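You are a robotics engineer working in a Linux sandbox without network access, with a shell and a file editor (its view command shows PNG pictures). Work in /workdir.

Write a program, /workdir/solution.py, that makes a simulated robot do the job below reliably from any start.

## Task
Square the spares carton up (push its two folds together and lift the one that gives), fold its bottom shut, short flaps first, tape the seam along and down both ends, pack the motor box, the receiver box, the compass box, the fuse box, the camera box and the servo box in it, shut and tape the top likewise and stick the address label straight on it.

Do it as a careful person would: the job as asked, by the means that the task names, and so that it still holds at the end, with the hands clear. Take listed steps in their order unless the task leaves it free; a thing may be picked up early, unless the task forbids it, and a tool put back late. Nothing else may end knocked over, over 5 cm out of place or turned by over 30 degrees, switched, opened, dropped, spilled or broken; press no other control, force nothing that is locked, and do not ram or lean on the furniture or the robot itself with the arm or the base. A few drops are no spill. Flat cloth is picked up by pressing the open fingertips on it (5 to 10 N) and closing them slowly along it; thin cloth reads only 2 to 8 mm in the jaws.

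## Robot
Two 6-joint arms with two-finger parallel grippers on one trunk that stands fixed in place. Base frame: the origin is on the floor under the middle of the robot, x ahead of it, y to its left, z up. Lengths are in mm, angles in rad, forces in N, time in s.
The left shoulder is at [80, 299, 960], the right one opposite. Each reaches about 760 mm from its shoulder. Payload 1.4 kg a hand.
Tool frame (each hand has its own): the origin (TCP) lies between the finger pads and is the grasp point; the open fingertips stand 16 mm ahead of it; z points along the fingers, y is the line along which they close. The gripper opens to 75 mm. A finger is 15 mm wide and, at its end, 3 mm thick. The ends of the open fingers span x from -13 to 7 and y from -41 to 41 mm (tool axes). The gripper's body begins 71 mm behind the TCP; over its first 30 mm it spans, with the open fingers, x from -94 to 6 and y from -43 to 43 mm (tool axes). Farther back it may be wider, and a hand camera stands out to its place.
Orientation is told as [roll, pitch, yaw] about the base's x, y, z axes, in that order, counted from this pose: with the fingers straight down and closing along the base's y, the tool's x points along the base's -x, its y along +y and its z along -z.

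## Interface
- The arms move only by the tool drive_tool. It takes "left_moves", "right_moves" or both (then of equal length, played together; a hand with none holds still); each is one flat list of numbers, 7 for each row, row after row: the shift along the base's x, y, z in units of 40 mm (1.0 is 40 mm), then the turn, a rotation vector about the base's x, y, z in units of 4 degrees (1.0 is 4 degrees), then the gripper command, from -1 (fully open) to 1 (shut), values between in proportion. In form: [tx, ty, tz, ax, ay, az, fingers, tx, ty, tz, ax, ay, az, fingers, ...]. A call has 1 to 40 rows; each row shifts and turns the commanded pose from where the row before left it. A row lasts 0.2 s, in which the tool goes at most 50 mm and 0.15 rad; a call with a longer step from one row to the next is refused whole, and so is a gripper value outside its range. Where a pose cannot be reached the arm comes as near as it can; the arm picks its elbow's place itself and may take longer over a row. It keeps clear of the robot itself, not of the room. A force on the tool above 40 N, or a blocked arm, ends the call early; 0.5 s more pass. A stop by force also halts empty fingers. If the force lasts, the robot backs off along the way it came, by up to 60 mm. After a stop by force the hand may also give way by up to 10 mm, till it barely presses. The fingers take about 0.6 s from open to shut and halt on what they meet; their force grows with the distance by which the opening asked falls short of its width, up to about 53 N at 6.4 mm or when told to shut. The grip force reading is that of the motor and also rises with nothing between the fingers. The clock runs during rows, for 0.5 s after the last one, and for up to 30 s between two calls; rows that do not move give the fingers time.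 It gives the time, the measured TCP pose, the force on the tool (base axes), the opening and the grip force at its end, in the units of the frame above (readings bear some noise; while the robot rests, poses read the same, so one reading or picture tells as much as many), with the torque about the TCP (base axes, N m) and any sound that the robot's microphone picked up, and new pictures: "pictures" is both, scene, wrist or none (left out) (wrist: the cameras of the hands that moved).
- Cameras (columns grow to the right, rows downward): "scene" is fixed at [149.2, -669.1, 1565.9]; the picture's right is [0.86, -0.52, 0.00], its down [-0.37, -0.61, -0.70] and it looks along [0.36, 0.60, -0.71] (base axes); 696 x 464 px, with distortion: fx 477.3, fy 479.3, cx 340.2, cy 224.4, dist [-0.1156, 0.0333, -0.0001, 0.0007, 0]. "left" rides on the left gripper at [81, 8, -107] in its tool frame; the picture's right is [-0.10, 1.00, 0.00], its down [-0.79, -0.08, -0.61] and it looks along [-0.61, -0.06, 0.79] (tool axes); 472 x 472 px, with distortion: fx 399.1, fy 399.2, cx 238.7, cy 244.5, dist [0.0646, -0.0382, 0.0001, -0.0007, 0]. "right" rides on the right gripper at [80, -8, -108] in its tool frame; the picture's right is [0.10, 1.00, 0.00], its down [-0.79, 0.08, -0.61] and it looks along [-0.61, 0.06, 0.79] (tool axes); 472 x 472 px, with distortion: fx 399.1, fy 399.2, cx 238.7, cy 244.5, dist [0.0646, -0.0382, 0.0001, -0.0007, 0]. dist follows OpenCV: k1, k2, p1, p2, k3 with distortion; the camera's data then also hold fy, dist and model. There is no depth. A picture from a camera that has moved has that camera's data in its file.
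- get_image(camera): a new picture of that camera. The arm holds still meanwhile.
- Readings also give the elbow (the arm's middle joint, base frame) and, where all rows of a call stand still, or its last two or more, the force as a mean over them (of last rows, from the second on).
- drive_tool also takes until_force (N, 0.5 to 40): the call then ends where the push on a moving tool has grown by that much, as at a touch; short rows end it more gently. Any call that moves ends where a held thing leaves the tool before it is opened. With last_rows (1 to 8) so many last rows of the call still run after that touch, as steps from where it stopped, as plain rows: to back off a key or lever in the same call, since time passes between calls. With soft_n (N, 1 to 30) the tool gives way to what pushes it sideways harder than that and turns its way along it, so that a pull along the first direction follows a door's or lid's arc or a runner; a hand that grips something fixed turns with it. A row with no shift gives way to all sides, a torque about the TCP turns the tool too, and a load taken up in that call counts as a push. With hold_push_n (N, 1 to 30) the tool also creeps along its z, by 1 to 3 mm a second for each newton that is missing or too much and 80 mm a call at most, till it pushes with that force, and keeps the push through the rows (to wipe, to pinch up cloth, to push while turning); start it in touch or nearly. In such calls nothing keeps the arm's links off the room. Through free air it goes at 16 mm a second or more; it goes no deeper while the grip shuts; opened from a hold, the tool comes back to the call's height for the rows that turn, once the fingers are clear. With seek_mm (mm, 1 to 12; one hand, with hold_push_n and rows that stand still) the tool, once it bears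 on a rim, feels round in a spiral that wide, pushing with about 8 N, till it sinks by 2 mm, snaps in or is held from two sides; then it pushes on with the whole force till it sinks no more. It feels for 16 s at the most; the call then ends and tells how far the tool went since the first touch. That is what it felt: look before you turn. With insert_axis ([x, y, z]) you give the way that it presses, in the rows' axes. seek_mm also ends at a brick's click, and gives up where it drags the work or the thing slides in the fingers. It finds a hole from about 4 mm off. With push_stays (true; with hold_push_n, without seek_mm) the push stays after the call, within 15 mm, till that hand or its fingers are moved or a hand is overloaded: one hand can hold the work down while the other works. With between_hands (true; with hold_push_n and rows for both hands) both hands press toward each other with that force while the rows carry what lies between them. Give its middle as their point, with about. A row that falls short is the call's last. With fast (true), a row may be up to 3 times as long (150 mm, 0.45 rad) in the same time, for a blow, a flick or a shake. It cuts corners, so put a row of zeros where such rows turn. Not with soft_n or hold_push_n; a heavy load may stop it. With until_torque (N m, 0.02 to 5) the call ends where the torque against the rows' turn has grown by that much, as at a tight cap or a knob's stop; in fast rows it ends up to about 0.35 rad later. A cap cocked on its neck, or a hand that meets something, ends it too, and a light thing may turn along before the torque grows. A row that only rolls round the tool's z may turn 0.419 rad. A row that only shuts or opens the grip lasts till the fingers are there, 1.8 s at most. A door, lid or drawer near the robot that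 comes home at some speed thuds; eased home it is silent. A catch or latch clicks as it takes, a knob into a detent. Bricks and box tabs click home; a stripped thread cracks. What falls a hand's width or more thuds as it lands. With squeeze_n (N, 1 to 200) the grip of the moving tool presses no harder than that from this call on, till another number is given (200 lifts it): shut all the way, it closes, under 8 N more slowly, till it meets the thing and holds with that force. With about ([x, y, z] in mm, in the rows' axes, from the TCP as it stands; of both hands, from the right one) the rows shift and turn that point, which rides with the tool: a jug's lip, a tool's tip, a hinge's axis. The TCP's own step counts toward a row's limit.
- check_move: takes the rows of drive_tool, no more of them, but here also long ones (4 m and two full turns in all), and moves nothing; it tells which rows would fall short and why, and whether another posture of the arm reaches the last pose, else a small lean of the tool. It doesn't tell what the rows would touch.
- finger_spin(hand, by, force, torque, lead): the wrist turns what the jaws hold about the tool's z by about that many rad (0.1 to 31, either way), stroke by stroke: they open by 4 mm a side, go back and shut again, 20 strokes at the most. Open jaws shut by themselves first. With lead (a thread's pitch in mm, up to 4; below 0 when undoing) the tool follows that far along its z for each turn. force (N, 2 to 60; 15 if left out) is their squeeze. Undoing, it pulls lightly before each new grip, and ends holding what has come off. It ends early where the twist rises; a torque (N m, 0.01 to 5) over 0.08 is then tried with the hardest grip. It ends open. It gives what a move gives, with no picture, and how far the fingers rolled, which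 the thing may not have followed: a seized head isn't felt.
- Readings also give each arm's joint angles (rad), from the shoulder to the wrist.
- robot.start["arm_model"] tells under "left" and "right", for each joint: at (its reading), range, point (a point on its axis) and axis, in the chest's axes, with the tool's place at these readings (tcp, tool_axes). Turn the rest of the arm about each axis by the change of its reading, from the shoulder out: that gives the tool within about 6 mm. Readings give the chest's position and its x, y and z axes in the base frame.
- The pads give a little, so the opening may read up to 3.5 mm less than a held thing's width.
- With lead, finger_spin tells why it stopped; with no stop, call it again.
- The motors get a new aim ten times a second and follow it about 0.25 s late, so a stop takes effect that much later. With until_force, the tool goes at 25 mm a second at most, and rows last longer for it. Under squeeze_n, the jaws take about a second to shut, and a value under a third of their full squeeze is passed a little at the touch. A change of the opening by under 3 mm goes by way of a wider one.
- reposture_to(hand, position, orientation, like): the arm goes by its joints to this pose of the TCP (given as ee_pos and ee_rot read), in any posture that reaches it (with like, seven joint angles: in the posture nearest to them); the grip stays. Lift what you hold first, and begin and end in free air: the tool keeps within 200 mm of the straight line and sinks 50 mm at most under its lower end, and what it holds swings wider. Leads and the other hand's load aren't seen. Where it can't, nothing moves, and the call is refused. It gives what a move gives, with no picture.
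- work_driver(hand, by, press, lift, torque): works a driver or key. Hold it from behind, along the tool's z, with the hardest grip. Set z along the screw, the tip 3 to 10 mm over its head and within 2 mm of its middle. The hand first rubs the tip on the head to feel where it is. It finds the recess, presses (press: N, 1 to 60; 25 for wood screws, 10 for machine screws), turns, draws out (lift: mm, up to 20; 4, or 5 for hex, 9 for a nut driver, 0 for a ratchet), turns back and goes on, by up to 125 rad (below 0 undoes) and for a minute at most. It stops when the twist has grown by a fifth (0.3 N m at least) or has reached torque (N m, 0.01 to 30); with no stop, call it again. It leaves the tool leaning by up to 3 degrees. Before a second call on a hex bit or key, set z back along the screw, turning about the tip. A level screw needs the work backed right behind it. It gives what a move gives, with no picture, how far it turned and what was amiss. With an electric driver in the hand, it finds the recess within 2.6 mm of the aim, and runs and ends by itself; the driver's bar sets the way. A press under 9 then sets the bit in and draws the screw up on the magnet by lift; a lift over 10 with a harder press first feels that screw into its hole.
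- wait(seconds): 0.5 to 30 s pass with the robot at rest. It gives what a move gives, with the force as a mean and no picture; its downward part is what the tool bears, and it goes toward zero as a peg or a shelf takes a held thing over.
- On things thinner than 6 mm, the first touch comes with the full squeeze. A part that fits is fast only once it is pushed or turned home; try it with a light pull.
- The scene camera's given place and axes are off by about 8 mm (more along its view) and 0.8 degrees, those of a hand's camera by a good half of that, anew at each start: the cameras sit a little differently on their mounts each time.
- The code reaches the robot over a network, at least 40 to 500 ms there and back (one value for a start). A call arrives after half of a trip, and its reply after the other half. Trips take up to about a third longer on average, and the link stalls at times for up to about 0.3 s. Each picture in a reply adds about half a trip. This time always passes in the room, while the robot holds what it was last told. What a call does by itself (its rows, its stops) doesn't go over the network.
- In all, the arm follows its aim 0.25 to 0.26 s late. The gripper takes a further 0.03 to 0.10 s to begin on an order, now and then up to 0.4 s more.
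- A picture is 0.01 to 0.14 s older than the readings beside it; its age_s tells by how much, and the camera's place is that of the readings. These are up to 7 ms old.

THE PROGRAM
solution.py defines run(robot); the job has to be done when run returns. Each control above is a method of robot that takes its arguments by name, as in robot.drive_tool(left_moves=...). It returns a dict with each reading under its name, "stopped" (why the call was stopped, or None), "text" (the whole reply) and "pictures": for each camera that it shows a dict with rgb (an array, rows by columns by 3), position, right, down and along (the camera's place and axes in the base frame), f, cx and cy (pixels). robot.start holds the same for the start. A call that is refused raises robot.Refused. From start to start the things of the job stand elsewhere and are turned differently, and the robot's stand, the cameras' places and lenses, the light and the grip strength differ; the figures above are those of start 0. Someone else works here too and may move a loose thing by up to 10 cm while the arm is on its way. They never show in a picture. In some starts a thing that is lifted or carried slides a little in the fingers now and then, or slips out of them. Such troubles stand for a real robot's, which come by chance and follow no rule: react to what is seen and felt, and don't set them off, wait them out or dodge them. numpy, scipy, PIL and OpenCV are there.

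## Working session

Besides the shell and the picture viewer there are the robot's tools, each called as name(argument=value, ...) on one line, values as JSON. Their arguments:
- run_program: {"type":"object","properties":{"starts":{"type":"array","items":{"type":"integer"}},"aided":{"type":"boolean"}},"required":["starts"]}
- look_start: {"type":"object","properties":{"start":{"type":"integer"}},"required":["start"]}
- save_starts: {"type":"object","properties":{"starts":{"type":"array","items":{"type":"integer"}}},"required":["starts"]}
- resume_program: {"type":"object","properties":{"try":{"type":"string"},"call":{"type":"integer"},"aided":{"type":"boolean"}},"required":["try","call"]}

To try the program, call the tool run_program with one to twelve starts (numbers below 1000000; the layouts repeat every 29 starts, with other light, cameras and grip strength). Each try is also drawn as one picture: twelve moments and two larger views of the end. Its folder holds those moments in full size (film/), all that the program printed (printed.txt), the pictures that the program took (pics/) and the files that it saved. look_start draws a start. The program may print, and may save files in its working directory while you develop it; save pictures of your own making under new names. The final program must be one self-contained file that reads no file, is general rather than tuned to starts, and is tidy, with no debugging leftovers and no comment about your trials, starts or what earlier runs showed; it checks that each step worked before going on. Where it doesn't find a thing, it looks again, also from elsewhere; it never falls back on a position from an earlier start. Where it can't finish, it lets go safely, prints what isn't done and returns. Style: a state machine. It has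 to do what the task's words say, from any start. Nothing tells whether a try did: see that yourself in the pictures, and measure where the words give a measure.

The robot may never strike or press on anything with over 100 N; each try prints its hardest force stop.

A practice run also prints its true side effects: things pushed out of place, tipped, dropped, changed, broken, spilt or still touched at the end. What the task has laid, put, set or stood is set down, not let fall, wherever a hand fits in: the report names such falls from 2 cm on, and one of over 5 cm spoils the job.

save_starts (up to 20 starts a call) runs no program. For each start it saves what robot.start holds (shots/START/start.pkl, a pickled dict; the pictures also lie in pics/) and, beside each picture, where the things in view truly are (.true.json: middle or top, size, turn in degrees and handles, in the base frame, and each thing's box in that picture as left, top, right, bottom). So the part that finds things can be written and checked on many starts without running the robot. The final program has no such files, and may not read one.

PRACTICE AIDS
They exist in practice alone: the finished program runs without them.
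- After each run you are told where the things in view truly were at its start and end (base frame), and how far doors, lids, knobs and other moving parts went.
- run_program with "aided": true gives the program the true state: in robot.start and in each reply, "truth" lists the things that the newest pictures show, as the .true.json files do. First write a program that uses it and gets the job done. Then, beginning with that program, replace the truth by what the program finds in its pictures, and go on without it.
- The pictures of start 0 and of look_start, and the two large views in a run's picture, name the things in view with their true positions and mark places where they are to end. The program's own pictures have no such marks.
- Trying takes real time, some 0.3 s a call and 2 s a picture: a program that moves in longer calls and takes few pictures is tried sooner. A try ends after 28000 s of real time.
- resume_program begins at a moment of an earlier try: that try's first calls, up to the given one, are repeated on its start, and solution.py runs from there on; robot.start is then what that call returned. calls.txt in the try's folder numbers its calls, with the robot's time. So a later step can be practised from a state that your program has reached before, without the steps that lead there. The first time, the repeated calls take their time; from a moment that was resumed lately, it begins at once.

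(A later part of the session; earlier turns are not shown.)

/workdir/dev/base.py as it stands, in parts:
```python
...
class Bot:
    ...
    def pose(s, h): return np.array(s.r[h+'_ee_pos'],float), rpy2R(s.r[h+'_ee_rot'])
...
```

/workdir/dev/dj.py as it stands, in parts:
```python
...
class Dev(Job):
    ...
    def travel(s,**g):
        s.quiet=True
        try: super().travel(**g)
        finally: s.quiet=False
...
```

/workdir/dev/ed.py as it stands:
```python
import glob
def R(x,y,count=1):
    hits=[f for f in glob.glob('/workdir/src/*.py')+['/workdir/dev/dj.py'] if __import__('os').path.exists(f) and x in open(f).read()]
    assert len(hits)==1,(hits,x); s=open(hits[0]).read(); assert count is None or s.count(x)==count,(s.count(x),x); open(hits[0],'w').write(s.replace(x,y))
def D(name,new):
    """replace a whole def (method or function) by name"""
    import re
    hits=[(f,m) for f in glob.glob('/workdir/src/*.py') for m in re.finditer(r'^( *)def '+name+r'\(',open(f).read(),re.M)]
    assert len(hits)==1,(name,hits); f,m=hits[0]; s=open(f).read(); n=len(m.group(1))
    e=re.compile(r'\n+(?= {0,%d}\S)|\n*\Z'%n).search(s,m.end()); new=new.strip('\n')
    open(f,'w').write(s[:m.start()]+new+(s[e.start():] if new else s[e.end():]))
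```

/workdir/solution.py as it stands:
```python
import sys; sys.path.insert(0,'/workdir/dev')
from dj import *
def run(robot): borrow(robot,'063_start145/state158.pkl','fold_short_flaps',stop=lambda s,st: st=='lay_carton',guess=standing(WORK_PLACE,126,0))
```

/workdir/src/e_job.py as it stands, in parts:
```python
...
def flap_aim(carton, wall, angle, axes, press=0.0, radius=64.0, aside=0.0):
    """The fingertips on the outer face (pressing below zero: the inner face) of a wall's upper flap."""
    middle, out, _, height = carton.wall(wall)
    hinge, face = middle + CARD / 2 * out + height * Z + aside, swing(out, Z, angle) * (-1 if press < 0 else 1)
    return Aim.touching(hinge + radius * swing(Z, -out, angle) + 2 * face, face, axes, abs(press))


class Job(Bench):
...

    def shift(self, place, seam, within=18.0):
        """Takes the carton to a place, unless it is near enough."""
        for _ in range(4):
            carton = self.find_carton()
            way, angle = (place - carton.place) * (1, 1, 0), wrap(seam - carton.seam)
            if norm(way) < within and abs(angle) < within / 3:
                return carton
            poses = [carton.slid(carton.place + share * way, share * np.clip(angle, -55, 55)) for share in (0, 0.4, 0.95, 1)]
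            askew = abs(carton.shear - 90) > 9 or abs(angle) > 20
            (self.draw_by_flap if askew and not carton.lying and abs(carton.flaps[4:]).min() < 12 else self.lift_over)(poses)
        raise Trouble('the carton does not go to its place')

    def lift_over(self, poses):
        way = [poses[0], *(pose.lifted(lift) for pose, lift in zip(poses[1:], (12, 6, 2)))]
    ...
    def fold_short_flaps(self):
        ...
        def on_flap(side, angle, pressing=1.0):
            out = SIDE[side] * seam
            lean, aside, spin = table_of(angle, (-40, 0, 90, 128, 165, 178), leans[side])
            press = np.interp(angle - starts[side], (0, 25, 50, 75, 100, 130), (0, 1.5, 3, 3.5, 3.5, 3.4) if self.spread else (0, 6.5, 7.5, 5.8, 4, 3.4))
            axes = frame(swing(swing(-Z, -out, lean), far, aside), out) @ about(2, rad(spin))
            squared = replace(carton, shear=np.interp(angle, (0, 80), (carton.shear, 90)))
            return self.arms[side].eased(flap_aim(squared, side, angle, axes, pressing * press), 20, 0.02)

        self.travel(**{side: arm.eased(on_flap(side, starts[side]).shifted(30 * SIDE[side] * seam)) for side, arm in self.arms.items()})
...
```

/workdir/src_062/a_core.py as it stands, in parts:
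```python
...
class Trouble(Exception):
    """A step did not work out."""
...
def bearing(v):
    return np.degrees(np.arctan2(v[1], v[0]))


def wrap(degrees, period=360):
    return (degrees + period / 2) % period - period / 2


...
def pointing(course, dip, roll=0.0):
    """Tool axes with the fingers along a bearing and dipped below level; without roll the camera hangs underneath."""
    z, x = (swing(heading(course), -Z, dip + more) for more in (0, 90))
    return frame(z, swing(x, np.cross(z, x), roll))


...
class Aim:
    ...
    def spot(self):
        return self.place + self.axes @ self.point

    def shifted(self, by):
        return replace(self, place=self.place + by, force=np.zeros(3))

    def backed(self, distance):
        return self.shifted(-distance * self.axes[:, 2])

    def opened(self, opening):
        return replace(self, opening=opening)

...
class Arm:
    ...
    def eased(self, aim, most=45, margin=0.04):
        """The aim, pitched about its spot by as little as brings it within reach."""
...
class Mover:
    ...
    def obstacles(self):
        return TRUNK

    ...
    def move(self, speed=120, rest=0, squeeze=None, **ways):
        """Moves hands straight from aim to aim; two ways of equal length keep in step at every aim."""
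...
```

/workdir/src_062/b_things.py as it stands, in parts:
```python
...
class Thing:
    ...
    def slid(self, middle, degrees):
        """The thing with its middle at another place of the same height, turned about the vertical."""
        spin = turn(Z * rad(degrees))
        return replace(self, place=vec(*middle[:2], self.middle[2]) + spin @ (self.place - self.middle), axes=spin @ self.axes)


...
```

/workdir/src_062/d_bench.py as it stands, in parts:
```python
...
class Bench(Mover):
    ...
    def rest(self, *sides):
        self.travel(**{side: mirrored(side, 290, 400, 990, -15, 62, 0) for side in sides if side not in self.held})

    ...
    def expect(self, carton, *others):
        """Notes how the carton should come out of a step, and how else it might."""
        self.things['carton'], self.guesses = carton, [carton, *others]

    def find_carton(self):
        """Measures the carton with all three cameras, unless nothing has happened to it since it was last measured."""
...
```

```bash
cd /workdir; python3 - <<'E'
import sys; sys.path.insert(0,'dev')
from ed import *
D('shift','''    def shift(self, place, seam, within=18.0):
        """Takes the carton to a place and squares it, unless it is near enough."""
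        for _ in range(5):
            carton = self.find_carton()
            way, angle, shear = (place - carton.place) * (1, 1, 0), wrap(seam - carton.seam), 90 - carton.shear
            askew = not carton.lying and abs(carton.flaps[4:]).max() < 12 and (abs(shear) > 5 or abs(angle) > 20)
            if norm(way) < within and abs(angle) < within / 3 and not askew:
                return carton
            angle = np.clip(angle, -35, 35) if askew else angle
            poses = [replace(carton, shear=carton.shear + share * shear).slid(carton.place + share * way, share * angle) for share in (0, 0.4, 0.95, 1)]
            (self.draw_by_flaps if askew else self.lift_over)(poses)
        raise Trouble('the carton does not go to its place')
''')
D('draw_by_flap','''    def flap_hold(self, side, poses, flaps):
        """The best way for a hand to take one of the given upright flaps through the poses, and its worth."""
        options, blocks = [], self.obstacles('carton')
        for k, along, sense, dip in product(flaps, (-0.6, 0, 0.6), (1, -1), (30, 45, 60)):
            way = [Aim.at(b.middle + b.axes @ (b.half * (along, 0.4, 0)), pointing(bearing(sense * b.axes[:, 0]), dip), 30)
                   for b in (pose.blocks[k] for pose in poses)]
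            room = min(self.arms[side].room(aim.backed(back), pose.blocks + blocks).item() for aim, pose in zip(way, poses) for back in (0, 60))
            options.append((min(room, 8) + dip / 30 + SIDE[side] * way[0].spot[1] / 20, way))
        return max(options, key=lambda option: option[0])

    def draw_by_flaps(self, poses):
        """Slides a carton that stands askew through the poses, with a long flap in one hand and a short one in the other."""
        pairs = [[self.flap_hold(side, poses, (k, k + 2)) for side, k in zip(SIDE, firsts)] for firsts in [(8, 9), (9, 8)]]
        ways = {side: way for side, (_, way) in zip(SIDE, max(pairs, key=lambda pair: pair[0][0] + pair[1][0]))}
        self.rest('right')
        self.travel(**{side: way[0].backed(60).shifted(10 * Z) for side, way in ways.items()})
        self.expect(poses[-1], poses[1], poses[0])
        self.move(speed=60, **{side: way[0] for side, way in ways.items()})
        self.move(rest=2, **{side: way[0].opened(0) for side, way in ways.items()})
        self.move(speed=40, rest=3, **{side: [aim.opened(0) for aim in way] for side, way in ways.items()})
        self.move(rest=2, **{side: way[-1] for side, way in ways.items()})
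        self.move(**{side: way[-1].backed(60).shifted(10 * Z) for side, way in ways.items()})
''')
R("""            squared = replace(carton, shear=np.interp(angle, (0, 80), (carton.shear, 90)))
            return self.arms[side].eased(flap_aim(squared, side, angle, axes, pressing * press), 20, 0.02)
""","""            return self.arms[side].eased(flap_aim(replace(carton, shear=90.0), side, angle, axes, pressing * press), 20, 0.02)
""")
E
sed -i "s/st=='lay_carton'/st=='fetch_gun'/" solution.py
```

```text
(no output)
```

resume_program(try="062_start145", call=151, aided=true)

```text
start 145: the program ran to its end; ended at 389 s after 66 calls; force stops 0; side effects: spares carton back bottom is still touched; spares carton front bottom is still touched; picture: runs/071_start145/film.png
truly, at the start (base frame, mm): spares carton middle [465.0, 122.0, 742.0], turned -81.0 degrees; motor box middle [559.0, 411.0, 759.0], turned -7.0 degrees; spares carton inside top [421.0, 115.0, 823.0], turned -81.0 degrees; receiver box middle [473.0, 306.0, 752.0], turned -152.0 degrees; compass box middle [708.0, 99.0, 754.0], turned 151.0 degrees; fuse box middle [570.0, 327.0, 753.0], turned 9.0 degrees; camera box middle [689.0, 471.0, 758.0], turned 60.0 degrees; servo box middle [639.0, 235.0, 754.0], turned -5.0 degrees; address label middle [529.0, -457.0, 815.0], turned -121.0 degrees; spares carton back bottom flap middle [401.0, -51.0, 751.0], turned to 0.0 degrees (shut 90.0, open 0.0); spares carton right bottom flap middle [410.0, -80.0, 745.0], turned to -0.0 degrees (shut 90.0, open 0.0); spares carton front bottom flap middle [375.0, 107.0, 742.0], turned to 0.0 degrees (shut 90.0, open 0.0); spares carton left bottom flap middle [374.0,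 137.0, 748.0], turned to 0.0 degrees (shut 90.0, open 0.0); spares carton back wall middle [491.0, -36.0, 751.0], turned to 178.0 degrees (shut 90.0, open 0.0); spares carton left wall middle [460.0, 152.0, 748.0], turned to 2.0 degrees (shut 90.0, open 0.0); spares carton back top flap middle [582.0, -21.0, 751.0], turned to 0.0 degrees (shut 90.0, open 0.0)
truly, at the end (base frame, mm): spares carton middle [378.0, -73.0, 871.0], turned -41.0 degrees; motor box middle [559.0, 411.0, 759.0], turned -7.0 degrees; spares carton inside top [432.0, -12.0, 916.0], turned -41.0 degrees; receiver box middle [536.0, 525.0, 752.0], turned -50.0 degrees; compass box middle [478.0, 323.0, 754.0], turned 124.0 degrees; fuse box middle [570.0, 327.0, 753.0], turned 9.0 degrees; camera box middle [689.0, 471.0, 758.0], turned 60.0 degrees; servo box middle [430.0, 531.0, 754.0], turned -15.0 degrees; address label middle [529.0, -457.0, 815.0], turned -121.0 degrees; spares carton back bottom flap middle [463.0, 16.0, 922.0], turned to 90.4 degrees (shut 90.0, open 0.0); spares carton front bottom flap middle [405.0, -43.0, 922.0], turned to 90.4 degrees (shut 90.0, open 0.0); spares carton left bottom flap middle [379.0, 32.0, 915.0], turned to 94.2 degrees (shut 90.0, open 0.0); spares carton right bottom flap middle [489.0, -59.0, 914.0], turned to 95.8 degrees (shut 90.0, open 0.0); spares carton back wall middle [490.0, 46.0, 871.0], turned to 92.1 degrees (shut 90.0, open 0.0); spares carton left wall middle [350.0, 60.0, 871.0], turned to 87.9 degrees (shut 90.0, open 0.0); spares carton right wall middle [519.0, -87.0, 871.0], turned to 87.9 degrees (shut 90.0, open 0.0)
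truly, parts that move: spares carton back bottom flap turns from 90 (shut) to 0 (open) degrees: 0 at the start, -1.5 to 90.4 on the way, 90.4 at the end; spares carton right bottom flap turns from 90 (shut) to 0 (open) degrees: -0 at the start, -0.1 to 172 on the way, 95.8 at the end; spares carton front bottom flap turns from 90 (shut) to 0 (open) degrees: 0 at the start, -1.5 to 90.4 on the way, 90.4 at the end; spares carton left bottom flap turns from 90 (shut) to 0 (open) degrees: 0 at the start, 0 to 172 on the way, 94.2 at the end; spares carton back wall turns from 90 (shut) to 0 (open) degrees: 178 at the start, 90.8 to 178 on the way, 92.1 at the end; spares carton left wall turns from 90 (shut) to 0 (open) degrees: 2 at the start, 2 to 89.2 on the way, 87.9 at the end; spares carton back top flap turns from 90 (shut) to 0 (open) degrees: 0 at the start, 0 to 0 on the way, 0 at the end; spares carton left top flap turns from 90 (shut) to 0 (open) degrees: 0 at the start, 0 to 0 on the way, 0 at the end
```

```bash
cd /workdir; cut -c1-190 runs/071*/log.txt | head -34; dev/sm 071
```

```text
borrowed carton[485 -2 871] D154 sh115 fl[nan nan 0 0 0 0 1 0]
== fold_short_flaps #162 t=270
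 see[164, 166, 167] carton[486 -2 871] D154 sh114 fl[0 0 -1 -1 0 0 1 1] d[0 0 0]-0 true sh115 fl[. . 0 0 0 0 1 0] sup0.96/257
  #173 L[490 79 973] e[-1 1 -4] F[0 0 0] w30 R[585 -52 978] e[0 0 4] F[-2 -1 0] w30 th=65 
  #174 L[490 79 973] e[-1 1 -5] F[0 0 0] w3 R[586 -51 979] e[1 1 5] F[-1 0 1] w3 th=65 
  #175 L[470 75 975] e[-1 1 -3] F[-1 0 -1] w3 R[507 -118 978] e[3 -1 4] F[0 0 -1] w3 th=89 
  #176 L[470 74 976] e[0 0 -1] F[0 1 0] w30 R[507 -118 977] e[3 -2 3] F[1 0 1] w30 th=89 
  #177 L[446 107 1032] e[0 -2 2] F[1 0 0] w30 R[460 -146 1016] e[-1 0 2] F[1 1 0] w30 th=89 
 see[179, 181, 182] carton[440 -24 871] D126 sh92 fl[0 0 0 -1 0 0 1 0] d[0 0 0]-0 true sh91 fl[. . . 0 0 0 1 0] sup0.98/254
  #187 L[355 91 982] e[0 0 -1] F[0 0 -1] w0 R[525 -140 981] e[1 0 -1] F[-2 0 0] w0 th=89 
  #188 L[403 25 884] e[-2 1 3] F[0 -1 3] w0 R[477 -73 878] e[2 -1 -2] F[-1 1 2] w0 lb=126 rb=131 th=88 
  #189 L[376 63 860] e[-2 2 6] F[1 -1 0] w0 lb=172 rb=133 th=87 
  #190 L[391 34 872] e[-14 10 -9] F[3 -2 1] w0 lb=141 rb=133 th=87 
  #191 R[505 -110 853] e[3 -1 -1] F[-1 3 -1] w0 lb=145 rb=172 th=86 
  #192 R[483 -83 870] e[8 -10 -10] F[2 0 1] w0 lb=144 rb=141 th=86 
  #193 L[390 45 983] e[1 0 6] F[1 -2 0] w0 R[489 -93 974] e[-2 1 -3] F[0 1 0] w0 lb=104 rb=105 th=88 
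== fold_long_flaps #194 t=332
 see[196, 198, 199] carton[442 -28 871] D123 sh93 fl[0 0 0 0 -2 92 -2 92] d[1 -1 0]-0 true sh92 fl[. . . 0 -1 105 -1 104] sup0.95/249
  #203 L[366 87 870] e[-1 0 -1] F[0 0 0] w64 R[516 -141 871] e[1 0 -1] F[0 -1 0] w0 lb=104 rb=105 th=88 
  #204 L[367 87 871] e[-1 0 0] F[0 1 0] w64 lb=104 rb=105 th=88 
  #205 L[380 66 878] e[1 -4 7] F[-4 8 0] w64 R[499 -122 867] e[-5 1 -5] F[6 -7 -2] w0 lb=94 rb=96 th=89 
  #206 L[375 60 893] e[3 -4 11] F[-3 5 0] w64 R[506 -118 876] e[-4 1 -7] F[3 -4 -1] w0 lb=94 rb=96 th=88 
  #207 L[368 51 889] e[3 -5 13] F[-4 6 1] w64 R[518 -113 873] e[-2 0 -4] F[3 -5 0] w0 lb=94 rb=96 th=88 
  #208 L[367 51 882] e[3 -4 10] F[-5 6 1] w64 R[519 -111 868] e[-2 1 -5] F[3 -4 -2] w0 lb=94 rb=96 th=88 
  #209 L[350 69 877] e[1 -2 4] F[1 -1 0] w64 R[535 -129 865] e[0 0 -7] F[4 -1 -1] w0 lb=94 rb=96 th=88 
 see[211, 213, 214] carton[445 -29 871] D134 sh93 fl[0 -1 1 0 -2 92 -2 92] d[0 0 0]-0 true sh92 fl[. 0 . 0 -1 96 -1 94] sup0.95/252
  #219 L[505 51 984] e[-2 0 3] F[-3 0 -1] w0 R[381 -109 980] e[-2 0 -1] F[0 0 0] w0 lb=94 rb=96 th=88 
  #220 L[507 53 982] e[0 1 2] F[3 0 0] w0 R[382 -108 982] e[0 0 1] F[0 0 0] w0 lb=94 rb=96 th=88 
  #221 L[445 5 922] e[-5 11 -2] F[-2 2 11] w0 R[434 -51 920] e[-6 1 -4] F[-1 1 8] w0 lb=94 rb=96 th=88 
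  #222 L[448 8 922] e[-1 14 -1] F[-1 2 8] w50 lb=94 rb=96 th=88 
  #223 L[429 -7 918] e[-2 9 -6] F[-1 1 19] w50 lb=94 rb=96 th=88 
  #224 R[408 -88 964] e[4 -1 1] F[1 1 0] w0 lb=94 rb=96 th=88 
== end #224 t=389
--- 071_start145:  fold_short_flaps #162 fold_long_flaps #194 end #224
```

```bash
cd /workdir && ls && wc -l src/*.py && cat dev/build.py && cat dev/dj.py && cat dev/wrap.py
```

```text
dev
log.txt
old
pics
runs
shots
solution.py
solution_060.py
solution_062.py
src
src_051
src_052
src_057
src_059
src_060
src_062
start0
v
   488 src/a_core.py
   168 src/b_things.py
   313 src/c_sight.py
   279 src/d_bench.py
   733 src/e_job.py
  1981 total
import glob,re,sys
parts=[''.join(l for l in open(f) if '# build: skip' not in l).strip('\n') for f in sorted(glob.glob('/workdir/src/[a-z]_*.py'))]
out=sys.argv[1] if len(sys.argv)>1 else '/workdir/solution.py'
open(out,'w').write('\n\n\n'.join(parts)+'\n'); print(out,sum(p.count('\n')+1 for p in parts),'lines')
"""development wrapper round the job: logging, truth, snapshots, offline fake"""
import os; os.environ.setdefault('OMP_NUM_THREADS','1')
import sys,glob,pickle,time,builtins,traceback,types
sys.path[:0]=['/workdir/src','/workdir/dev']
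from e_job import *
from see import truths
np.set_printoptions(precision=2, suppress=True, linewidth=200)
I=lambda v:'['+' '.join(f'{x+0:.0f}' for x in np.round(v)+0)+']'
PARTS=[('upper',4),('fore',9),('wrist',11),('tip',21),('finger',33),('fbase',41),('body',47),('motor',50),('rod',54),('cam',55),('load',999)]
FINE={}
def key(r): return np.r_[r['clock'],r['left_ee_pos'],r['right_ee_pos']]
def show(t): return f"{t.name}{I(t.middle)}"+(f" D{t.seam:.0f} sh{t.shear:.0f} fl{I(t.flaps)}" if t.name=='carton' else f" y{bearing(t.axes[:,0]):.0f}")
class Spy:
    def __init__(s,robot,job): s.r=robot; s.job=job; s.start=robot.start; s.Refused=robot.Refused
    def __getattr__(s,k):
        def call(**a):
            r=getattr(s.r,k)(**a); s.job.n+=1; s.job.keep(r); return r
        return call
class Dev(Job):
    cheat=True; stop=None
    def __init__(s,robot):
        super().__init__(robot); s.robot=Spy(robot,s); s.n=0; s.truth={}; s.shift_=(np.zeros(3),np.eye(3)); s.clock=0; s.state='survey'; s.keep(robot.start)
        for v in s.surveyed: v.n=0
    def say(s,*a):
        with open('log.txt','a') as f: builtins.print(*a,file=f)
    def dump(s,x):
        with open('log.pkl','ab') as f: pickle.dump(x,f)
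    def keep(s,r):
        for t in r.get('truth') or []: s.truth[t['name']]=dict(t,n=s.n)
        s.clock=r.get('clock',s.clock)
        s.dump(dict({k:v for k,v in r.items() if k!='pictures'},n=s.n,joints={h:a.joints for h,a in s.arms.items()},widths={h:a.width for h,a in s.arms.items()},forces={h:a.aim.force for h,a in s.arms.items()},weights={h:a.load.weight for h,a in s.arms.items()},pictures={c:{k:v for k,v in P.items() if k!='rgb'} for c,P in (r.get('pictures') or {}).items()}))
        for c,P in (r.get('pictures') or {}).items(): cv2.imwrite(f'p{s.n:03d}_{c}.png',np.ascontiguousarray(P['rgb'][:,:,::-1]))
    def true(s,name,since):
        T=[t for t in s.truth.values() if t['n']>=since and {'feeder':'label'}.get(name,name) in t['name']]
        t=truths(T).get(name) if T else None
        if t is None: return
        p,R=s.shift_; t=replace(t,name=name,place=R@t.place+p,axes=R@t.axes)
        if name=='carton' and abs(t.axes[2,1])>.7:
            if t.axes[2,1]<0: t=replace(t,axes=t.axes*[1,-1,-1],shear=180-t.shear,flaps=t.flaps[[6,5,4,7,2,1,0,3]])
            if t.axes[:,0]@heading(100)>0: t=replace(t,axes=t.axes*[-1,1,-1],flaps=t.flaps[[2,3,0,1,6,7,4,5]])
        return t
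    def miss(s,a,t):
        if t is None: return '?'
        per=360/len(a.likes()); o=f"d{I(a.middle-t.middle)}{wrap(bearing(a.axes[:,0])-bearing(t.axes[:,0]),per):+.0f}"
        if a.name=='carton': o+=f" true sh{t.shear:.0f} fl{I(t.flaps)}".replace('nan','.')+(f' TILT{np.degrees(np.arccos(abs(t.axes[2]).max())):.0f}' if abs(t.axes[2]).max()<.998 else '')
        return o
    def angles(s):
        o=[]
        for k,t in s.truth.items():
            if t['n']==s.n and 'now' in t:
                if 'wall' in k: o.append(f"th={180-t['now'] if 'back' in k else t['now']:.0f}")
                elif abs(t['now'])>3 and abs(t['now']-90)>3: o.append(''.join(w[0] for w in k.split()[2:4])+f"={t['now']:.0f}")
        return ' '.join(sorted(set(o)))
    def view(s,c):
        v=super().view(c); v.n=s.n; return v
    def travel(s,**g):
        s.quiet=True
        try: super().travel(**g)
        finally: s.quiet=False
    quiet=False; mute=('park_gun','clear_boxes','centre_carton','stow_gun','return_gun')
    fine={}; pics=()
    def play(s,rows,**o):
        k=FINE.get(s.state)
        if not k or s.quiet or s.n<FINE.get('after',0) or FINE.get('side','left' if 'left' in rows[0] else 'right') not in rows[0]: return super().play(rows,**o)
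        for i in range(0,len(rows),k):
            super().play(rows[i:i+k],**o); [s.view(c) for c in FINE.get('pics',())]
    def send(s,**a):
        r=super().send(**a); out=f"#{s.n}"
        for h,arm in s.arms.items():
            if h+'_moves' in a: out+=f" {h[0].upper()}{I(arm.reached())} e{I(arm.reached()-arm.aim.spot)} F{I(arm.force+arm.load.weight*Z)} w{arm.width:.0f}"
        ex=' '.join(l for l in r['text'].split('\n') if not l.startswith(('clock','left_','right_','chest','left joints','right joints','stops so far'))).replace('out of reach, approached as far as the arm can','')[:220]
        if ex.strip() or not (s.quiet or s.state in s.mute): s.say('  '+out,s.angles(),'!! '+ex if ex.strip() else '')
        return r
    def take_stock(s):
        super().take_stock(); s.surveyed=[]
        P=[(t.middle,s.true(k,0).middle) for k,t in s.things.items() if k!='sheet' and s.true(k,0)]; A,B=np.array(P).transpose(1,0,2); a,b=[(Q-Q.mean(0))[:,:2]@[1,1j] for Q in (A,B)]
        R=about(2,np.angle((a*b.conj()).sum())); s.shift_=((A.mean(0)-R@B.mean(0))*[1,1,0],R)
        s.say(' stock',I(s.shift_[0]),show(s.things['sheet']),*[k[:3]+s.miss(t,s.true(k,0))[:16] for k,t in s.things.items() if k!='sheet'])
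    def locate(s,views,guesses,*a,**k):
        s.dump(dict(locate=[v.n for v in views],guesses=guesses,things=dict(s.things),errors=s.sight.errors,true=s.true(guesses[0].name,views[0].n),state=s.state))
        LAST.clear(); f=super().locate(views,guesses,*a,**k); t=s.true(guesses[0].name,views[0].n)
        s.say(f' see{[v.n for v in views]}',show(f)+' '+s.miss(f,t) if f else 'NONE '+(show(t) if t else ''),f'sup{s.best.support:.2f}/{s.best.count}')
        if s.cheat and t and t.name=='carton' and (f is None or norm(f.place-t.place)>8 or abs(wrap(f.seam-t.seam))>4) and abs(t.axes[2]).max()>.99:
            s.say(' !! CHEAT'); g=guesses[0]; f=s.things['carton']=replace(t,axes=g.slid(t.place,t.seam-g.seam).axes,flaps=np.where(np.isnan(t.flaps),g.flaps,t.flaps))
        return f
    def regard_hold(s,side,*v):
        LAST.clear(); name,g0=s.held[side].lay.name,s.held[side].grip; g=super().regard_hold(side,*v); T=[t for t in s.truth.values() if t['n']>=s.n-len(v)-1 and name in t['name']]; p,R=s.shift_
        s.say(f' hold#{s.n}',name,I(g.place-g0.place),I(np.degrees(turn_of(g.axes@g0.axes.T))),'d'+I(g.thing(name,s.arms[side].now()).middle-R@T[0]['centre']-p) if T else '?',f'sup{s.best.support:.2f}/{s.best.count}'); return g
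    def enter(s,state):
        if s.stop and s.stop(s,state): return None
        s.state=state
        if state!='survey' and not s.__dict__.pop('resumed',0):
            r=s.robot.wait(seconds=.5); pickle.dump({k:v for k,v in vars(s).items() if k not in('robot','stop','cheat','mishaps')},open(f'state{s.n}.pkl','wb')); np.save(f'state{s.n}.npy',key(r))
        s.say(f'== {state} #{s.n} t={s.clock:.0f}')
        return super().enter(state)
    limit=2
    def recover(s,state):
        s.say('!! TROUBLE',sys.exc_info()[1]); [s.view(c) for c in DOUBTS]
        if sum(s.failures.values())>=s.limit: return None
        return super().recover(state)
    @property
    def best(s): return max(LAST,key=lambda f:(f.thing is s.things.get(f.thing.name),f.support))
LAST=[]; _fit=Sight.fit
def fit(s,*a,**k):
    r=_fit(s,*a,**k); LAST.append(r[0])
    if r[0].thing.name=='label' and a[1][0][1][2]: Dev.say(s,f' labelfit sup{r[0].support:.2f}/{r[0].count}',I(r[0].thing.place-a[1][0][0].place))
    return r
_sh=Sight.showing
def showing(s,t,v):
    r=_sh(s,t,v)
    if t.name in BOXES: Dev.say(s,f' showing {t.name} {r:.2f}')
    return r
Sight.showing=showing
Sight.fit=fit
def go(robot,stop=None,cheat=True,cls=Dev,state=None):
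    j=cls(robot); j.stop=stop; j.cheat=cheat
    if robot.start['clock']>1:
        f=min(sorted(glob.glob('/workdir/runs/*/state*.npy'))[::-1],key=lambda f:norm(np.load(f)-key(robot.start))); vars(j).update(pickle.load(open(f[:-3]+'pkl','rb'))); j.resumed=1; j.heard=[]; j.say('resumed',f,norm(np.load(f)-key(robot.start)).round(1))
    state=state or j.state
    try:
        j.run(state)
    except Trouble as e: j.say('!! TROUBLE',e); [j.view(c) for c in DOUBTS]
    except Exception: j.say('!! '+traceback.format_exc()); [j.view(c) for c in DOUBTS]
    j.say(f'== end #{j.n} t={j.clock:.0f}')
def borrow(robot,f,state,stop=None,cls=Dev,guess=None):
    """goes on from a moment of an unaided try with the calibration of a dev run on the same start"""
    import __main__; __main__.Refused=robot.Refused
    j=cls(robot); j.stop=stop; j.cheat=False; truth=j.truth; S=pickle.load(open('/workdir/runs/'+f,'rb')); S.pop('mishaps',0); vars(j).update(S); j.heard=[]
    for arm in j.arms.values(): arm.read(j.robot.wait(seconds=.5)); arm.adopt_reading()
    j.view('scene')
    for k in list(j.things):
        t=j.true(k,j.n) if k not in('sheet','feeder') else None
        if t is not None: j.things[k]=replace(t,flaps=np.nan_to_num(t.flaps)) if k=='carton' else t
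    j.expect(guess or j.things['carton']); j.say('borrowed',show(j.true('carton',j.n)))
    try: j.run(state)
    except Exception: j.say('!! '+traceback.format_exc()); [j.view(c) for c in DOUBTS]
    j.say(f'== end #{j.n} t={j.clock:.0f}')
import sys; sys.path.insert(0,'/workdir/dev')
from dj import *
Dev.limit=3
def run(robot): go(robot,cheat=False)
```

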